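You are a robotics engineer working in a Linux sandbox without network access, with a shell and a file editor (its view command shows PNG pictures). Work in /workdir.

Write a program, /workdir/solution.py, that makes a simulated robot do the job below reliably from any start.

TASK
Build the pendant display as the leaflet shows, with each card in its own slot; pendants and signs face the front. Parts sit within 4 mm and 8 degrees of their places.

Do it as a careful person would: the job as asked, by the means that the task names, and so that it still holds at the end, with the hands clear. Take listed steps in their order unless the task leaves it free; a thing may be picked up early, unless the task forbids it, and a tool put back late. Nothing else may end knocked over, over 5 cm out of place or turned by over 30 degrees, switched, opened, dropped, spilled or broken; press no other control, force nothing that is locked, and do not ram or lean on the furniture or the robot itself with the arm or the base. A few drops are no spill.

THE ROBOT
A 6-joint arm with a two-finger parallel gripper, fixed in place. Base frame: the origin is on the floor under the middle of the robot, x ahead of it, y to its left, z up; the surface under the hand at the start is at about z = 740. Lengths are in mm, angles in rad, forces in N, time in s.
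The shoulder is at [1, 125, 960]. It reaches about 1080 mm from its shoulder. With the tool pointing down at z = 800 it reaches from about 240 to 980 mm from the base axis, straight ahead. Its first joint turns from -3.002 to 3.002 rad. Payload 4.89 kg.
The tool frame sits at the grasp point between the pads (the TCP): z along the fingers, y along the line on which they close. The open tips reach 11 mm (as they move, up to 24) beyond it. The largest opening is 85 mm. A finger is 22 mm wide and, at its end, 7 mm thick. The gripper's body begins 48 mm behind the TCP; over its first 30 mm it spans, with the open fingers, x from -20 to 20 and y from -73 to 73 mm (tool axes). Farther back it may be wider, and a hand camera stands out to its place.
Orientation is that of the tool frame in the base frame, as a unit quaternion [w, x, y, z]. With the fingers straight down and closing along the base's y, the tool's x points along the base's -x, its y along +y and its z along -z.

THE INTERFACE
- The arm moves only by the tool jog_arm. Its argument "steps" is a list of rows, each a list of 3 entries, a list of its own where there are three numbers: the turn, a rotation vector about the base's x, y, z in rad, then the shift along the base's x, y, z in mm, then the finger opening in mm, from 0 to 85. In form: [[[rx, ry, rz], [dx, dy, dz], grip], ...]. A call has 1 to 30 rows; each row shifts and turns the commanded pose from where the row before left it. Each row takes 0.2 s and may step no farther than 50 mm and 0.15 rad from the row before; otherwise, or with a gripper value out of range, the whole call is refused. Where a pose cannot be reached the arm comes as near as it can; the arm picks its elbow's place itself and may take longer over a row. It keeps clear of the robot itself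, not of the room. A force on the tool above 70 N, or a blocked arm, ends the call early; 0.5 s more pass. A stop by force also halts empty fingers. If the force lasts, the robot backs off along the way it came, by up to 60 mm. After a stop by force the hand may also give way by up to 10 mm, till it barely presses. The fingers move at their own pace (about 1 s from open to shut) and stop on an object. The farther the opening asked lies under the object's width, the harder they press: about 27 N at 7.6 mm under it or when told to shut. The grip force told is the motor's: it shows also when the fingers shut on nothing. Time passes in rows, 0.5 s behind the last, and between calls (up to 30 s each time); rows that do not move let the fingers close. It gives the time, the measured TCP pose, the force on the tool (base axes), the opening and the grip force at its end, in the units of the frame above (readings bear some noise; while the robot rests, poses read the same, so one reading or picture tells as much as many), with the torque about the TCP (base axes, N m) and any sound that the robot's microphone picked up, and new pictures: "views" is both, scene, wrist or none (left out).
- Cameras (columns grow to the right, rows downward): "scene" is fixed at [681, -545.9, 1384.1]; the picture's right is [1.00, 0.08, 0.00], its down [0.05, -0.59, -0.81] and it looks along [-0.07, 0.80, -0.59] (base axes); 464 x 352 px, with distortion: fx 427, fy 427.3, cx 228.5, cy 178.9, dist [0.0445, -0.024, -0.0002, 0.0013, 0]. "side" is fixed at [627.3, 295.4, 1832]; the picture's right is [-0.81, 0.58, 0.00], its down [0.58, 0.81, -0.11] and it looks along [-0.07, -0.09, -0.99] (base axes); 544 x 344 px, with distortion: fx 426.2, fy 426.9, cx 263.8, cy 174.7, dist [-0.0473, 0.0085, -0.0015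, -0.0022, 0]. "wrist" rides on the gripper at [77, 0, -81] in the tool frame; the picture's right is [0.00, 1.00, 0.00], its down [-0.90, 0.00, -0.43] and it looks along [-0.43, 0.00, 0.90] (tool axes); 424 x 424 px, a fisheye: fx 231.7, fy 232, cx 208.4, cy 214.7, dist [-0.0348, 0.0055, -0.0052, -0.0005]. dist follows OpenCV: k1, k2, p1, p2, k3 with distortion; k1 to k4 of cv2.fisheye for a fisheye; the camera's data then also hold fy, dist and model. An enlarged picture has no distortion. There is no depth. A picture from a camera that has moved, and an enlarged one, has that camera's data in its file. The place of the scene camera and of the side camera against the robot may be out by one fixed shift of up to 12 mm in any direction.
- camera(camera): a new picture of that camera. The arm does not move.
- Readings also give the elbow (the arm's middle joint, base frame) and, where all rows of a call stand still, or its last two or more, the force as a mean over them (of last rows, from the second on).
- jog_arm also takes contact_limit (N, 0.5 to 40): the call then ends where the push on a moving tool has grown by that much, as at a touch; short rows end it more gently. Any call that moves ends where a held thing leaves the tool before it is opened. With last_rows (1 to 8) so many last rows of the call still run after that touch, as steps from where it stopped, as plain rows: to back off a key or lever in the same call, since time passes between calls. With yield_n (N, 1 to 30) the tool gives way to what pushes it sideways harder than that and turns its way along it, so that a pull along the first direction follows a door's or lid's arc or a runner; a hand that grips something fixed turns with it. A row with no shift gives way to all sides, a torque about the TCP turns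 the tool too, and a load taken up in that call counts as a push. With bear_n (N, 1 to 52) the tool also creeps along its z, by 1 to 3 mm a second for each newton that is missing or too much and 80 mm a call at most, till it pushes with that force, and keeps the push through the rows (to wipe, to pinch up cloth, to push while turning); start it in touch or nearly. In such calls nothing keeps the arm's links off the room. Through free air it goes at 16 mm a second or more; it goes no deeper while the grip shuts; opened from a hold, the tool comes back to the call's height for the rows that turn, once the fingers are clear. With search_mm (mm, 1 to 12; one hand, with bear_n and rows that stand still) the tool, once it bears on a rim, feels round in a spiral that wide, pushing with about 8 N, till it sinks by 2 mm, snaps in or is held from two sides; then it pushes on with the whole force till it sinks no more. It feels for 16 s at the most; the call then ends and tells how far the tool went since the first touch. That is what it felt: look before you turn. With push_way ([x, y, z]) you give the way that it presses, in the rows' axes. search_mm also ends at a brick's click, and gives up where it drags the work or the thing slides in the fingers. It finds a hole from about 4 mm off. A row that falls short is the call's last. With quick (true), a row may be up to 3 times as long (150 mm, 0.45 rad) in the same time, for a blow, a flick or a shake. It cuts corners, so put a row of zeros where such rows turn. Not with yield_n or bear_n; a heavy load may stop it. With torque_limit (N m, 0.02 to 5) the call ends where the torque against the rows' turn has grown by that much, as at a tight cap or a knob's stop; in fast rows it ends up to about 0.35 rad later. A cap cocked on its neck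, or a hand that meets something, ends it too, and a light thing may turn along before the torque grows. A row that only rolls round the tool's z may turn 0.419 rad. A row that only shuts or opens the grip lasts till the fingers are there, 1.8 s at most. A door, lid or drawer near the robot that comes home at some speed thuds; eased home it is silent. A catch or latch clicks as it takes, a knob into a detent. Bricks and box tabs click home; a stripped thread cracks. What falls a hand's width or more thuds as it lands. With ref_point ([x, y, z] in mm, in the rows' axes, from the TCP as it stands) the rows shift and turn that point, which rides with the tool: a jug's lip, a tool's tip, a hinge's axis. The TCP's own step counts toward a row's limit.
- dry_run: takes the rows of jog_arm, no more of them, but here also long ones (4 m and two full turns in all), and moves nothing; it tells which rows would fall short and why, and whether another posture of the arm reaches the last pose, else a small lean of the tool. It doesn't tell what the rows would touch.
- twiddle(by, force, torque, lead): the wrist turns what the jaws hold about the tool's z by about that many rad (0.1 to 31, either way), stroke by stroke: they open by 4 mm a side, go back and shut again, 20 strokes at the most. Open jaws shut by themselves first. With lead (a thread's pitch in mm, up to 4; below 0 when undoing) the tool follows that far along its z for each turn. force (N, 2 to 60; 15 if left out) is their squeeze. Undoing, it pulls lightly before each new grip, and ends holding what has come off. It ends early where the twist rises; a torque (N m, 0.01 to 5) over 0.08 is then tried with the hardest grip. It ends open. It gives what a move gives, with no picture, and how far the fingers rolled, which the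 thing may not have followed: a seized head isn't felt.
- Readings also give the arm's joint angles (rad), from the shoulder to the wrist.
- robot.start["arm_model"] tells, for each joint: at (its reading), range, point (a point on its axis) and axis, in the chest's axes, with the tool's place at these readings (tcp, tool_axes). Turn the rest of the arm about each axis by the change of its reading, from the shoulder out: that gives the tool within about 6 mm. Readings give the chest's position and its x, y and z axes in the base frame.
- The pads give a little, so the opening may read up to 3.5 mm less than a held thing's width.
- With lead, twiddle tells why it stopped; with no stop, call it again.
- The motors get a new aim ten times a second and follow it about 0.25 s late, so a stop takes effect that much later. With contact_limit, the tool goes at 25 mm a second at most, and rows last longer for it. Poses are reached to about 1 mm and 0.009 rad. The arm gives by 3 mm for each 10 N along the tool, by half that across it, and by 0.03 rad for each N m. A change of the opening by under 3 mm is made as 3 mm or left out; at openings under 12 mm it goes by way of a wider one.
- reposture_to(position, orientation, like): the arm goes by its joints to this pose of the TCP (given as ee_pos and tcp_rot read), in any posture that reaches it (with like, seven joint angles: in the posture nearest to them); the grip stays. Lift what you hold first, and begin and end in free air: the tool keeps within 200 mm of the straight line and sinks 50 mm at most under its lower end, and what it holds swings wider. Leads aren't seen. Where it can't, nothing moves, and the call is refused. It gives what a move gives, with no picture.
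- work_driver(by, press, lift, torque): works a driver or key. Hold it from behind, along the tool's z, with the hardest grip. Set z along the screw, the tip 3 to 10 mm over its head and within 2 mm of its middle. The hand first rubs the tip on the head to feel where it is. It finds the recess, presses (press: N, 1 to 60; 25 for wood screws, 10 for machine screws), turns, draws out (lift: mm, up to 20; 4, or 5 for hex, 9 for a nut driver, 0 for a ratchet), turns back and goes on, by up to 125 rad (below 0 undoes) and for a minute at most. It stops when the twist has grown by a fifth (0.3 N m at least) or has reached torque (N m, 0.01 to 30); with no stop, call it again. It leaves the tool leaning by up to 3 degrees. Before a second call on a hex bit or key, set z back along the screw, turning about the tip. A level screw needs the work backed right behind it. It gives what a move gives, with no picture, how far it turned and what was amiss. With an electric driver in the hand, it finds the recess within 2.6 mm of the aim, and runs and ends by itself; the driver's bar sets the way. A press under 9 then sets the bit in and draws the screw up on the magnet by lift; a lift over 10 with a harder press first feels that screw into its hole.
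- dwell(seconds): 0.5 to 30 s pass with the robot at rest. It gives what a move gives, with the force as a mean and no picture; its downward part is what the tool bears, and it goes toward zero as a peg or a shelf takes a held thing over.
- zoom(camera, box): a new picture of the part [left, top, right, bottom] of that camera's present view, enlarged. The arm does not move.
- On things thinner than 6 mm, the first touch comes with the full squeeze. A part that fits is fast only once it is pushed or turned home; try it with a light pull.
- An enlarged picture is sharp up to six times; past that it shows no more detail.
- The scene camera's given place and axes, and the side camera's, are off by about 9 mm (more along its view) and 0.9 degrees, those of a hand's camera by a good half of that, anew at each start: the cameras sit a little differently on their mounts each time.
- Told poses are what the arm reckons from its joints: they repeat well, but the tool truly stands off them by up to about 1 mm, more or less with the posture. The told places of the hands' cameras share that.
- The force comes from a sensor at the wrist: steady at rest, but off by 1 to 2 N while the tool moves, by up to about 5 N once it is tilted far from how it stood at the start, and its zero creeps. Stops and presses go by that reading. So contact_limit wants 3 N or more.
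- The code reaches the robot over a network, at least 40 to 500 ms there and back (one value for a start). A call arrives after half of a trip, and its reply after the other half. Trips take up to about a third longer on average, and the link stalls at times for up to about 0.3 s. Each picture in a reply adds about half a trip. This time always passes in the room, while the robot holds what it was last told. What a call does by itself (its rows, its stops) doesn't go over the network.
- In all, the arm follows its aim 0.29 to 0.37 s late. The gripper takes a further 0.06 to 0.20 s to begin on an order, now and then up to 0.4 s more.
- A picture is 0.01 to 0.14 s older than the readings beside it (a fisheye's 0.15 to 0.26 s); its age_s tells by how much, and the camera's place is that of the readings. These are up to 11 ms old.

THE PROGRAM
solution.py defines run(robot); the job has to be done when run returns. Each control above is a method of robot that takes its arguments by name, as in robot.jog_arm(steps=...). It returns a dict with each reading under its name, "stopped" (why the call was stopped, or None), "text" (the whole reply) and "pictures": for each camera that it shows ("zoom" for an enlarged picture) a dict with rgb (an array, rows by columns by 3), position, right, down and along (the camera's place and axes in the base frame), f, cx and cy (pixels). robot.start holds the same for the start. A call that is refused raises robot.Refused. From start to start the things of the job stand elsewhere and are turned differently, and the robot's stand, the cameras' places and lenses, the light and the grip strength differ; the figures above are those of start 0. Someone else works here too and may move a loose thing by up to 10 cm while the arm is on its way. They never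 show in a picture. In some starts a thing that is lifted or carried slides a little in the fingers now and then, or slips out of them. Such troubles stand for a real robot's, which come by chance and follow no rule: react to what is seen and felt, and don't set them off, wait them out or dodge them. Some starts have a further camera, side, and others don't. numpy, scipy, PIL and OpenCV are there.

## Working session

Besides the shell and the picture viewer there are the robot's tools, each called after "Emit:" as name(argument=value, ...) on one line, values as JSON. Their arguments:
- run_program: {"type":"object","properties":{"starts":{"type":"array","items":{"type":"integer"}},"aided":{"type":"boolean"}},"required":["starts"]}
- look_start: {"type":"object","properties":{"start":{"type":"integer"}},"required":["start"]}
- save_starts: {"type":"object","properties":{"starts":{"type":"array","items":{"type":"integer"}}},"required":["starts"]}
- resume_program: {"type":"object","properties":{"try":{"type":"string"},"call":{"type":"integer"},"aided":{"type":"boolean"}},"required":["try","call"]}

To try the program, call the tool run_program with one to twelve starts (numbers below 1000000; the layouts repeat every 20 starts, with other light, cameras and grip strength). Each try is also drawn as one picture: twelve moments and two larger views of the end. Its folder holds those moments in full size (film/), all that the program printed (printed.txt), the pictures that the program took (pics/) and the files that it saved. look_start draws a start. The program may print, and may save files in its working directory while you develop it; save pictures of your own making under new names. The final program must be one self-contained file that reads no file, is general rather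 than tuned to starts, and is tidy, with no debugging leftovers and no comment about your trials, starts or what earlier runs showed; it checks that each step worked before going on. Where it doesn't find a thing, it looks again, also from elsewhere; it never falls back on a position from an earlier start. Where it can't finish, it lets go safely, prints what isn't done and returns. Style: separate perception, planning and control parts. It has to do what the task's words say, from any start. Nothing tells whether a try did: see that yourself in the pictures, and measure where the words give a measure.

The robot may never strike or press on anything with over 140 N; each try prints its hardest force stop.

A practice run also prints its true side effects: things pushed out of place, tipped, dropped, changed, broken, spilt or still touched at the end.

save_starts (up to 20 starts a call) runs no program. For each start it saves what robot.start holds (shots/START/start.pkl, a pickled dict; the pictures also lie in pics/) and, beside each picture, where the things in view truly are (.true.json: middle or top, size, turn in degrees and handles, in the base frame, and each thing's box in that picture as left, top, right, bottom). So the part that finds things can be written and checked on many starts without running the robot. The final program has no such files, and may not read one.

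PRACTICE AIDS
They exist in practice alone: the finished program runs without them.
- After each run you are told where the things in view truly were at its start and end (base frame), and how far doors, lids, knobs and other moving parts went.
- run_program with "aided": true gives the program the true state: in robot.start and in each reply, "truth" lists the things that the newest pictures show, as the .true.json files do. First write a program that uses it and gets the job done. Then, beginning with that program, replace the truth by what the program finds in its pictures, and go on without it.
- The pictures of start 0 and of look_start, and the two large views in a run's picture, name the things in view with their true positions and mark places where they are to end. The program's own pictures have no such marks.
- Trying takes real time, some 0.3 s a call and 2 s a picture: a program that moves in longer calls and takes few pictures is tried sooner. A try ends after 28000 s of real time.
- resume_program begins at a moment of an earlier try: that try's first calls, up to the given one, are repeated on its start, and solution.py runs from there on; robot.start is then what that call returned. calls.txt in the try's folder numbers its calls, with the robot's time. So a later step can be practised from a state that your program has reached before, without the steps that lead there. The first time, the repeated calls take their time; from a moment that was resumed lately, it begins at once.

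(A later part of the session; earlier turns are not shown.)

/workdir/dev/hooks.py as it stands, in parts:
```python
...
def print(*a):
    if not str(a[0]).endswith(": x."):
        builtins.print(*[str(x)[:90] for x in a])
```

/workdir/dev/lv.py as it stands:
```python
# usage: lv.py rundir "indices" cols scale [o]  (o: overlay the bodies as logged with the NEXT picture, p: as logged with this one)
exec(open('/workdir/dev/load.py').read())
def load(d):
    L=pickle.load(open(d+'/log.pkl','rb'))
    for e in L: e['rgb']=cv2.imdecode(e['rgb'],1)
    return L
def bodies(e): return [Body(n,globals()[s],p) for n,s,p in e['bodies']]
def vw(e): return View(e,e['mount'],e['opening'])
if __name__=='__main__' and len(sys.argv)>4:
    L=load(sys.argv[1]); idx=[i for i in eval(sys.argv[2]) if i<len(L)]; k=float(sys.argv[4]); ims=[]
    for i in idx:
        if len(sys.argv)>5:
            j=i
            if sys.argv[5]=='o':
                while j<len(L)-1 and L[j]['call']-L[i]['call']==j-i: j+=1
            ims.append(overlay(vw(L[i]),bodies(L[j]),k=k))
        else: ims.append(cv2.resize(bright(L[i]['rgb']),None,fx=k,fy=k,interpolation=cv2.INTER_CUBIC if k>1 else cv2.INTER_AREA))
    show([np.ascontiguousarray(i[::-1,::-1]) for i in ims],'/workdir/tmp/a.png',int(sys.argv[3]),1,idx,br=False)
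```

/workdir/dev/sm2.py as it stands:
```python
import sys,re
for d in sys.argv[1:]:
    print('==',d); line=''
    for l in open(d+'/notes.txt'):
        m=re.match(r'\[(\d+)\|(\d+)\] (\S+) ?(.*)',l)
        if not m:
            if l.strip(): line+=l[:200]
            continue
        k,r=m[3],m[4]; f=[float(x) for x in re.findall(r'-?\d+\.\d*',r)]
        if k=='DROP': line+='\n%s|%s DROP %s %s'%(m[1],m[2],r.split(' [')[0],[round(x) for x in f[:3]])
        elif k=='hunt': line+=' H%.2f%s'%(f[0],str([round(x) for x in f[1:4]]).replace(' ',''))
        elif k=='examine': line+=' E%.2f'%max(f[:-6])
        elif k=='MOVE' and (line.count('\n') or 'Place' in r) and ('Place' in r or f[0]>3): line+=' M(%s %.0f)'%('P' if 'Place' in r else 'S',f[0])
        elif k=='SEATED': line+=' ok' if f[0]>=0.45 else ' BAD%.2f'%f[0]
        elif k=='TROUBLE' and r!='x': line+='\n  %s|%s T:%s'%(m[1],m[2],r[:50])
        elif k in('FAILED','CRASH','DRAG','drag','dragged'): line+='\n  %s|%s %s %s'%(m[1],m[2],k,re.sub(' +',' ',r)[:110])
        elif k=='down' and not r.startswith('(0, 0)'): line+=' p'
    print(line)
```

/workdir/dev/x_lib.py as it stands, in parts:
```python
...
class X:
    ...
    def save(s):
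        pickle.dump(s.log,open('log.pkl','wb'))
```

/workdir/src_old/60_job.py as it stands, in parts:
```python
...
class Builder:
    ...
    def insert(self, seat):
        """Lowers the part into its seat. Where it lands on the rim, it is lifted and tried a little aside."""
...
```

View /workdir/tmp/a.png

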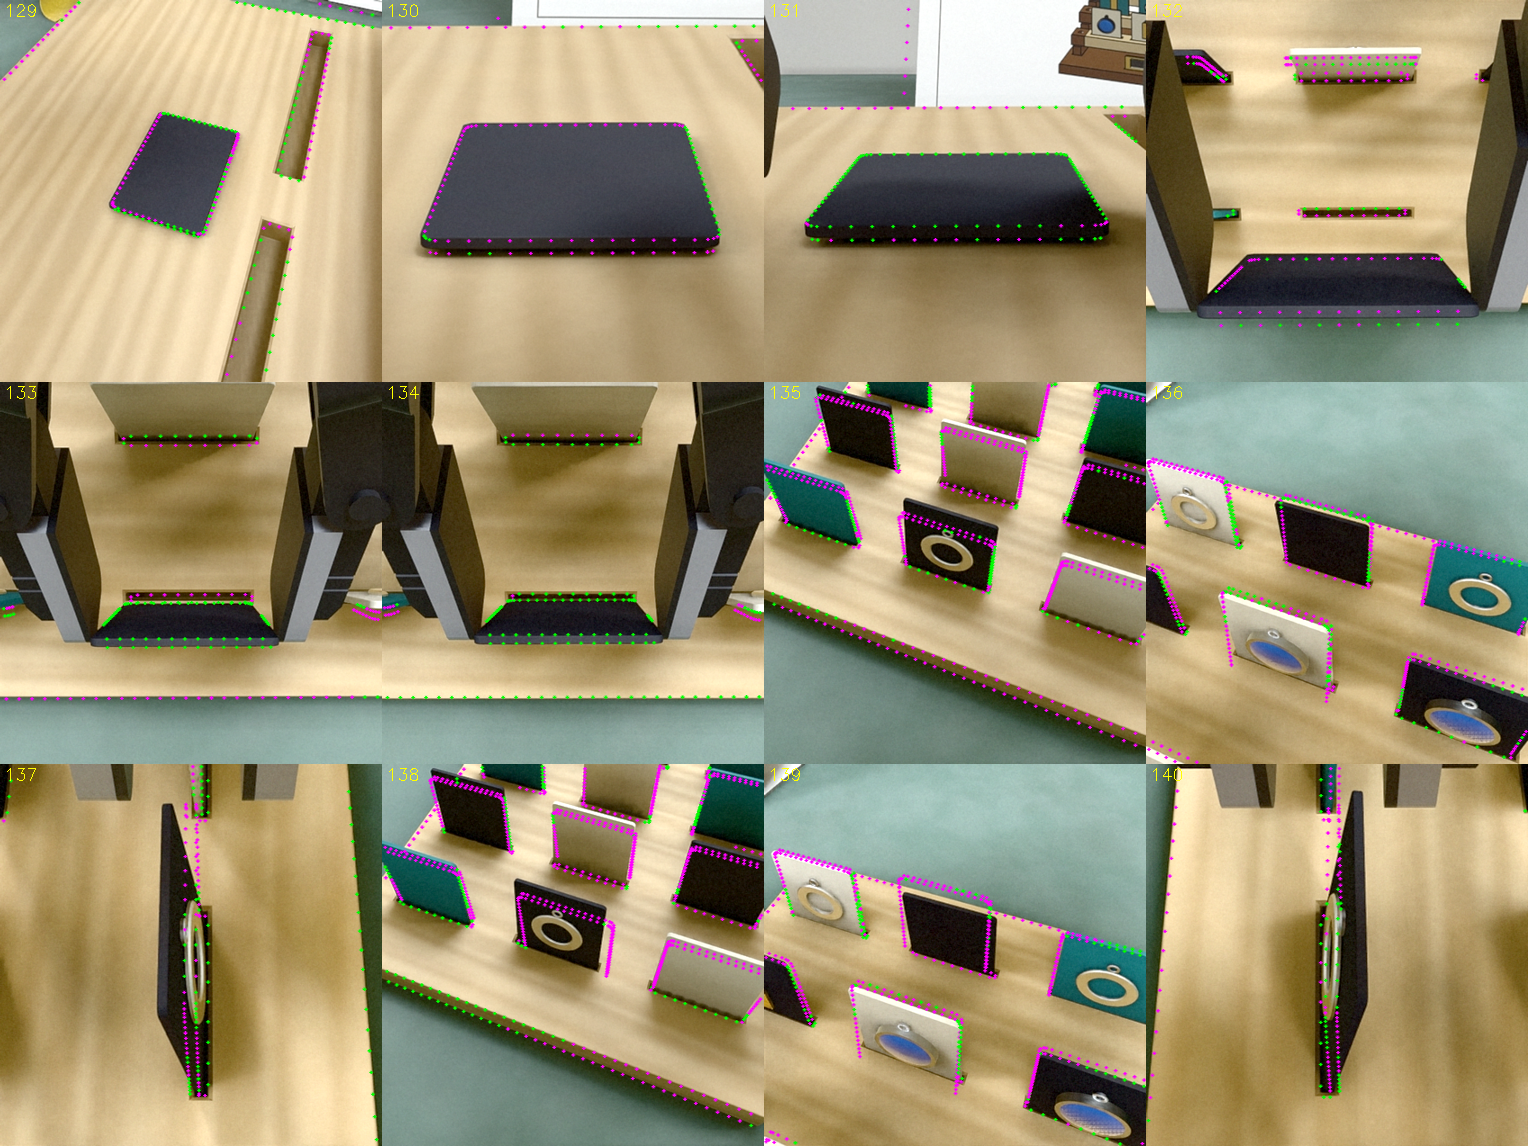

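```bash
cd /workdir; awk -F'[][|]' '$2>=425 && $2<=510' runs/015_start2/notes.txt | grep -v "orient\|STOP\|miss\|held" | cut -c1-150; awk -F'[][|]' '$2>=617 && $2<=643' runs/015_start2/notes.txt | grep -v "orient\|STOP\|miss" | cut -c1-150
```

```text
[426|157] grip 44.1 [1.1 0.2 1.8]
[430|158] rack 0.85 [ 0.078 -0.068  1.037  0.     0.    -0.003]
[432|159] rack 0.65 [-0.599  0.659  0.037  0.     0.     0.002]
[434|160] rack 0.69 [ 0.458  0.228 -0.208  0.    -0.    -0.001]
[436|160] down (0, 0) True [-0.235  0.792  0.365  0.013  0.002  0.002] 0.4 [2.1 0.2 1.7]
[443|162] examine black bar card [(0.64)] [-1.026  0.119  1.582 -0.083  0.014 -0.003]
[443|162] MOVE black bar card black bar card 0.2 Seat [90. 41. 80.  0.  0.  0.] [-0.     0.    74.124  0.     3.142  0.   ]
[447|163] pick black bar card [ 3.929 -0.576  0.092  0.038 -0.002 -0.145]
[449|164] pick black bar card [-1.535 -1.467  0.    -0.039  0.    -0.048]
[451|164] grip 4.8 [-1.3 -1.8  1.5]
[455|165] base 0.78 [-0.947  0.511  0.707 -0.     0.    -0.001]
[457|166] base 0.79 [ 0.238  0.126  0.006 -0.     0.    -0.002]
[459|167] base 0.77 [-0.042  0.101 -0.073 -0.     0.    -0.   ]
[461|167] down (0, 0) True [ 0.153  1.083 12.41   0.004 -0.003 -0.001] 12.4 [-0.1 -1.1  1.4]
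[463|167] down (0, -4.5) True [-0.688 -3.475 14.109  0.005 -0.001 -0.001] 14.1 [ 0.8 -0.6  1.1]
[465|167] down (0, 0) True [ 0.101  0.732 12.311  0.006 -0.004 -0.001] 12.3 [ 0.1 -1.1  0.4]
[467|167] down (-1.5, 0) True [-2.094  1.339 14.209  0.005 -0.001 -0.001] 14.2 [ 0.7 -0.8  1.4]
[469|167] down (1.5, 0) True [ 1.478  0.8    0.309  0.005 -0.001 -0.001] 0.3 [ 0.6 -1.5  1.2]
[473|168] base 0.82 [ 0.258 -1.008  0.623 -0.    -0.     0.004]
[473|168] rival 0.55
[473|168] SEATED black bar card 0.79 [-0.716  0.245 -0.239  0.013  0.001 -0.003]
[473|168] MOVE teal bar card teal bar card 0.1 Seat [-90.   5.  58.   0.   0.   0.] [-0.     0.    74.124  0.     3.142  0.   ]
[476|169] rack 0.18 [-1.969  3.43   0.101 -0.    -0.    -0.047]
[476|169] card 0.1
[476|169] TROUBLE the teal bar card is not where it was
[483|171] examine teal bar card [(0.3)] [ 3.988  5.576 -3.939  0.015  0.019 -0.168]
[495|179] base 0.74 [ 0.315  0.338 -1.03  -0.     0.    -0.   ]
[495|179] rack 0.34 [ 6.02   5.293 -0.169 -0.     0.    -0.082]
[495|179] rack 0.63 [10.077 -0.502 -1.619  0.    -0.    -0.18 ]
[495|179] hunt [((1.65), [785.0, -32.0, 776.0]), ((1.62), [785.0, -32.0, 776.0]), ((1.55), [785.0, -32.0, 776.0])]
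[500|181] examine teal bar card [(0.85)] [ 0.448 -1.091  1.932 -0.03  -0.007  0.008]
[500|181] MOVE teal bar card teal bar card 0.1 Seat [-90.   5.  58.   0.   0.   0.] [ 0.    -0.    74.124 -3.142  0.     0.   ]
[504|182] rack 0.77 [-0.593  1.295  0.562 -0.     0.     0.007]
[504|182] card 0.34
[504|182] pick teal bar card [-1.407  0.13  -2.916  0.003 -0.003 -0.002]
[506|183] rack 0.74 [ 0.311 -0.013  0.434 -0.     0.    -0.002]
[506|183] card 0.25
[506|183] TROUBLE the teal bar card is not where it was
[618|222] pick teal ring card [ 0.009  0.016 -0.141 -0.001 -0.     0.001]
[620|222] touch 780.6881856253417 780.68818562543 [ 1.4 -0.9  2. ]
[622|222] grip 44.1 [ 1.1 -1.   1.6]
[626|223] rack 0.71 [-0.106  0.274  0.045  0.    -0.    -0.001]
[626|223] held 0.86 [ 0.095  0.008  0.177 -0.003 -0.008 -0.   ]
[629|224] rack 0.85 [-0.143 -0.137  0.005 -0.    -0.    -0.001]
[629|224] held 0.89 [ 0.021  0.019  0.229  0.005 -0.011  0.001]
[631|225] rack 0.87 [ 0.003 -0.292 -0.051 -0.    -0.    -0.   ]
[631|225] held 0.9 [ 0.039  0.007  0.258  0.002 -0.01   0.002]
[633|225] down (0, 0) True [ 0.194  0.011 -0.564 -0.004 -0.002  0.004] -0.6 [ 1.6 -0.3  1.8]
[640|227] examine teal ring card [(0.64)] [ 0.04   0.665  2.008  0.141  0.001 -0.008]
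[640|227] MOVE teal ring card teal ring card 5.5 Seat [-30.   5.  58.   0.   0.   0.] [ 8.251  0.    76.431 -0.    -2.793 -0.   ]
[643|228] TROUBLE the teal ring card is not where it was
```

```bash
cd /workdir; python3 dev/lv.py runs/015_start2 "[64,66,72,73]" 4 0.9 o; cp tmp/a.png tmp/b1.png; python3 dev/lv.py runs/015_start15 "[203,205,211,212,213,214,215,217,223,224,225,226]" 4 0.9 o; python3 -c "
from PIL import Image
a,b=Image.open('/workdir/tmp/b1.png'),Image.open('/workdir/tmp/a.png'); c=Image.new('RGB',(b.width,a.height+b.height)); c.paste(a,(0,0)); c.paste(b,(0,a.height)); c.save('/workdir/tmp/a.png')"
```

```text
(no output)
```

View /workdir/tmp/a.png

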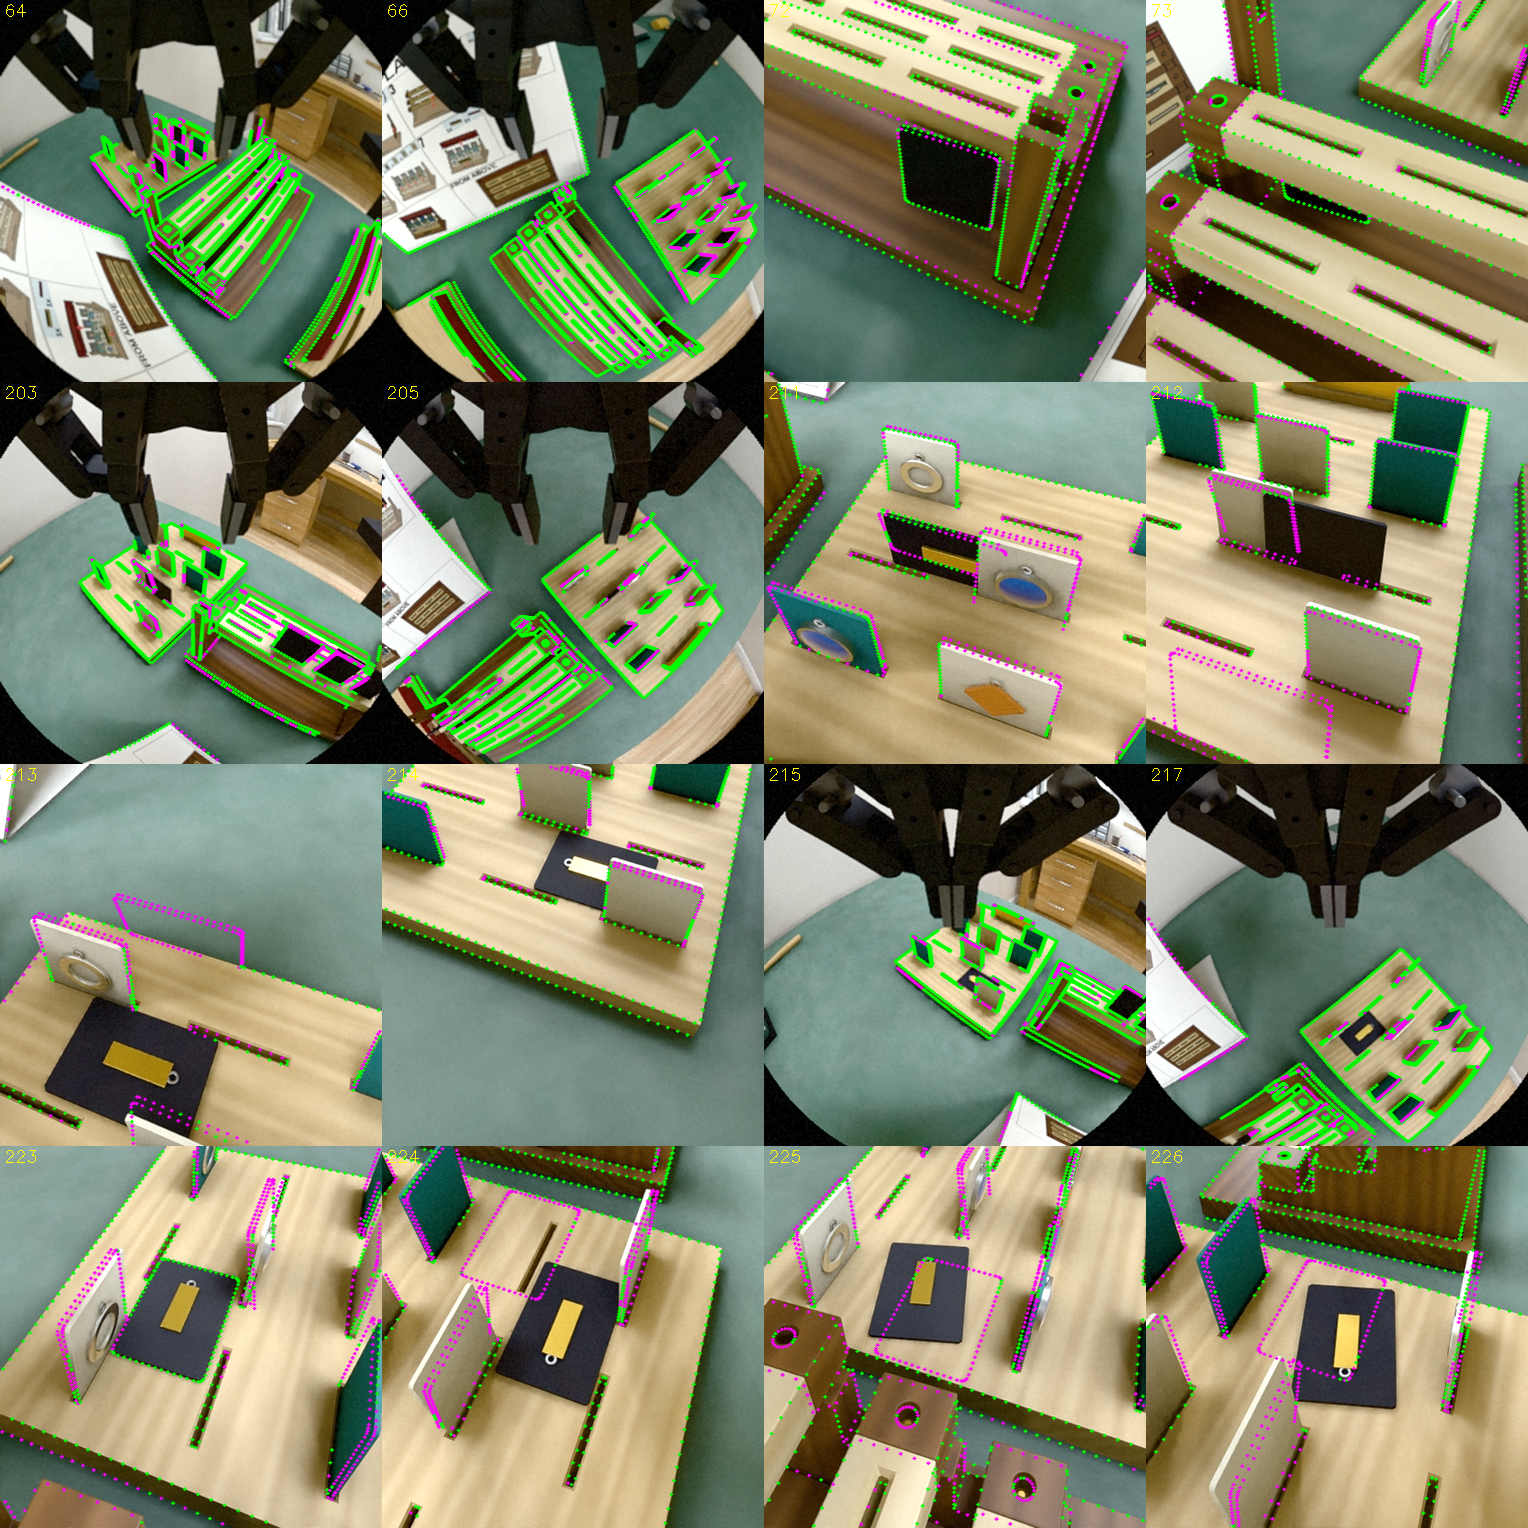

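```bash
cd /workdir; grep -l "slipped\|left the tool" runs/*/notes.txt runs/*/printed.txt | sed 's/\/[a-z]*.txt//' | sort -u | tr '\n' ' '; echo; ls runs | tr '\n' ' '; echo; for f in runs/*/notes.txt; do grep -H -B12 "TROUBLE.*slipped" $f | grep "MOVE\|slipped\|STOP" | cut -c1-140 | tail -6; done
```

```text
runs/007_start1 runs/010_start6 runs/011_start12 runs/011_start7 runs/014_start0 runs/014_start17 runs/015_start15 
002_start0 003_start12 004_start12 005_start0 005_start1 006_start10 006_start13 006_start15 006_start2 006_start3 006_start8 007_start1 008_start4 009_start4 010_start3 010_start4 010_start5 010_start6 010_start7 010_start9 011_start11 011_start12 011_start4 011_start7 012_start17 012_start18 012_start19 013_start10 013_start13 014_start0 014_start15 014_start17 014_start2 015_start15 015_start2 
runs/011_start12/notes.txt-[68|29] STOP stopped in row 18: the force on the tool changed by as muc [-0.1  0.4  0.4]
runs/011_start12/notes.txt-[81|34] STOP stopped in row 11: the held thing left the tool; the comma [-0.5  0.6 -0.3]
runs/011_start12/notes.txt:[81|34] TROUBLE bottom rail the part slipped out of the fingers tool [313.102 555.318 842.385  -0.331   3.123   0
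runs/011_start7/notes.txt-[335|125] STOP stopped in row 15: the force on the tool changed by as muc [-0.8 -1.   0.4]
runs/011_start7/notes.txt-[346|128] STOP stopped in row 13: the held thing left the tool; the comma [-1.  -0.6 -1.3]
runs/011_start7/notes.txt:[346|128] TROUBLE nameplate the part slipped out of the fingers tool [510.564 264.749 949.146   1.156   2.844   0.
runs/014_start0/notes.txt-[80|30] MOVE left side side 25.9 Place [ 0.     0.    18.     0.     0.     3.142] 0.0 [36.    18.272 72.261  1.58
runs/014_start0/notes.txt-[89|32] STOP stopped in row 5: the held thing left the tool; the comman [ 0.8 -0.4 -0.1]
runs/014_start0/notes.txt:[89|32] TROUBLE the part slipped out of the fingers
runs/014_start17/notes.txt-[303|106] MOVE teal round card teal round card 0.0 Seat [90.  5. 58.  0.  0.  0.] 0.0 [-0.     0.    74.124  0.  
runs/014_start17/notes.txt-[311|108] STOP stopped in row 9: the held thing left the tool; the comman [-0.8 -0.3 -0.1]
runs/014_start17/notes.txt:[311|108] TROUBLE the part slipped out of the fingers
runs/014_start17/notes.txt-[404|137] MOVE white diamond card white diamond card 0.0 Seat [ 90. -31.  36.   0.   0.   0.] 0.0 [-0.     0.    
runs/014_start17/notes.txt-[413|139] STOP stopped in row 5: the held thing left the tool; the comman [0.1 0.  0. ]
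runs/014_start17/notes.txt:[413|139] TROUBLE the part slipped out of the fingers
runs/015_start15/notes.txt-[265|111] MOVE black ring card black ring card 2.4 Place [-21.92  -21.92   19.     -1.482   0.614  -0.614] [  0. 
runs/015_start15/notes.txt-[276|113] STOP stopped in row 13: the held thing left the tool; the comma [-0.3 -1.3  0.2]
runs/015_start15/notes.txt:[276|113] TROUBLE the part slipped out of the fingers
```

```bash
cd /workdir; grep -A6 "TROUBLE.*slipped" runs/014_start17/notes.txt runs/014_start0/notes.txt | grep -v orient | cut -c1-170; sed -n '304,312p;405,414p' runs/014_start17/calls.txt; python3 dev/sm2.py runs/014_* | cut -c1-300; sed -n '170,186p' runs/013_start10/calls.txt
```

```text
runs/014_start17/notes.txt:[311|108] TROUBLE the part slipped out of the fingers
runs/014_start17/notes.txt-[321|112] base 0.79 [-0.674  0.489 -0.647 -0.     0.    -0.001]
runs/014_start17/notes.txt-[321|112] rack 0.89 [-0.327  0.039 -0.614  0.     0.     0.   ]
runs/014_start17/notes.txt-[321|112] hunt [((1.59), [669.0, -14.0, 775.0]), ((1.59), [669.0, -14.0, 774.0]), ((1.55), [669.0, -13.0, 774.0])]
runs/014_start17/notes.txt-[326|114] examine teal round card [(0.83)] [ 0.543 -0.008  2.125  0.013 -0.006  0.007]
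--
runs/014_start17/notes.txt:[413|139] TROUBLE the part slipped out of the fingers
runs/014_start17/notes.txt-[423|143] base 0.76 [-0.679  0.706 -0.27  -0.     0.    -0.001]
runs/014_start17/notes.txt-[423|143] rack 0.9 [-0.564 -0.152 -0.897 -0.     0.    -0.001]
runs/014_start17/notes.txt-[423|143] hunt [((1.75), [562.0, -209.0, 760.0]), ((1.73), [505.0, -151.0, 762.0]), ((1.73), [503.0, -151.0, 760.0])]
runs/014_start17/notes.txt-[428|145] examine white diamond card [(0.24)] [ 1.021 -2.333 -2.717 -0.064  0.053 -0.046]
runs/014_start17/notes.txt-[434|147] examine white diamond card [(0.24)] [-3.837 -0.045  3.982 -0.057  0.051 -0.045]
runs/014_start17/notes.txt-[441|150] base 0.8 [ 0.3    0.345 -0.389 -0.     0.    -0.001]
--
runs/014_start0/notes.txt:[89|32] TROUBLE the part slipped out of the fingers
runs/014_start0/notes.txt-[100|36] base 0.78 [ 0.042 -0.339  0.173 -0.    -0.    -0.001]
runs/014_start0/notes.txt-[100|36] tray 0.87 [-0.254  0.08   0.321  0.     0.    -0.001]
runs/014_start0/notes.txt-[100|36] rack 0.87 [-0.394 -0.16   0.085 -0.    -0.     0.   ]
runs/014_start0/notes.txt-[100|36] hunt [((2.11), [660.0, 280.0, 764.0]), ((2.04), [660.0, 280.0, 764.0]), ((1.52), [647.0, 300.0, 763.0])]
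runs/014_start0/notes.txt-[106|38] examine side [(0.81)] [ 0.455  0.513  0.08   0.    -0.001 -0.003]
runs/014_start0/notes.txt-[106|38] MOVE left side side 23.8 Place [-50.      0.     18.      0.      0.      3.142] 0.0 [36.    17.289 76.511  1.76  -1.76   0.729]
304 768.8 s jog_arm
305 772.2 s jog_arm
306 772.3 s zoom
307 776.5 s jog_arm
308 776.6 s zoom
309 777.9 s jog_arm
310 779.9 s jog_arm
311 782.1 s jog_arm
312 783.9 s jog_arm
405 1036.4 s jog_arm
406 1039.8 s jog_arm
407 1039.9 s zoom
408 1044.1 s jog_arm
409 1044.2 s zoom
410 1045.5 s jog_arm
411 1047.5 s jog_arm
412 1050.9 s jog_arm
413 1052.6 s jog_arm
414 1054.2 s jog_arm
== runs/014_start0

38|15 DROP side [407, 358, 826]
  38|15 T:injected H1.85[332,408,780] E0.78
64|24 DROP side [635, 368, 827]
  64|24 T:injected H2.21[649,296,764] E0.87 M(P 26)
  89|32 T:the part slipped out of the fingers H2.11[660,280,764] E0.81 M(P 24) E0.78 E0.94 E0.91 E0.90 ok M(P 16) E0.82 p ok
231|80 DROP rail [572, 295, 824]
  231|80 T:injected H2.89[547,334,749] E0.94
  251|88 T:the fingers met something at the rail E0.19 H2.61[459,300,749] E0.90 BAD0.44 E0.94 BAD0.00 E0.95 E0.90 E0.91 E0.95 BAD0.00 E0.94 ok M(S 7) ok M(P 5)
436|163 DROP rail [258, 499, 792]
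  436|163 T:injected H2.68[258,498,749] E0.91 M(P 5) E0.84 ok
512|190 DROP black ring card [909, 114, 901]
  512|190 T:injected
== runs/014_start15
 E0.87
43|17 DROP side [504, 273, 827]
  43|17 T:injected H1.84[451,269,818] E0.72 M(S 4)
67|25 DROP side [503, 397, 868]
  67|25 T:injected H1.93[511,413,823] E0.81 M(S 4) ok M(S 9) ok ok ok M(P 20) E0.43 H2.08[377,410,770] E0.82 M(P 16) E0.55 M(P 17)
  239|88 T:the rail is not where it was E0.45 H2.13[424,369,769] E0.72 M(P 17) E0.37 H2.00[441,352,769] E0.88 E0.88 M(P 16) E0.45 H2.12[381,409,770] E0.69 M(P 17) E0.50 H1.88[442,351,770] E0.91 M(P 17) E0.39 H2.13[363,428,769] E0.68 M(P 17) E0.43 H2.15[385,408,770] E0.72 E0.72 M(P 18) E0.47 H2.09[42
== runs/014_start17
 ok
60|23 DROP side [588, 156, 901]
  60|23 T:injected H1.46[549,185,824] E0.76 ok ok ok ok ok ok ok ok ok p ok ok
  311|108 T:the part slipped out of the fingers H1.59[669,-14,775] E0.83 ok ok ok ok
  413|139 T:the part slipped out of the fingers H1.75[562,-209,760] E0.24 E0.24 H2.13[1274,-114,755] E0.00 E0.00 H1.51[715,-67,777] E0.17 E0.19
== runs/014_start2
 ok ok ok ok ok ok ok
  190|74 T:there is no free way for the arm
  191|74 T:there is no free way for the arm
  193|74 T:there is no free way for the arm E0.44
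170 462.4 s jog_arm
171 463.7 s jog_arm
172 465.6 s jog_arm
173 468.2 s jog_arm
174 474.8 s jog_arm
175 475.1 s zoom
176 482.2 s jog_arm
177 484.5 s jog_arm
178 484.7 s zoom
179 492.1 s jog_arm
180 495.4 s jog_arm
181 495.6 s camera
182 501.9 s jog_arm
183 502.2 s camera
184 505.2 s jog_arm
185 505.5 s camera
186 511.6 s jog_arm
```

```bash
cd /workdir; cp -r src tmp/src_015; cat > tmp/e1.py <<'E'
import sys; sys.path.insert(0,'dev')
from ed import edit
print(open('dev/ed.py').read())
E
python3 tmp/e1.py
```

```text
def edit(p,*pairs):
    s=open(p).read()
    for a,b in pairs:
        if isinstance(a,tuple):
            i=s.index(a[0]); j=s.index(a[1],i) if a[1] else len(s); s=s[:i]+b+s[j:]
        else:
            assert a in s,(p,a); s=s.replace(a,b)
    open(p,'w').write(s)
```

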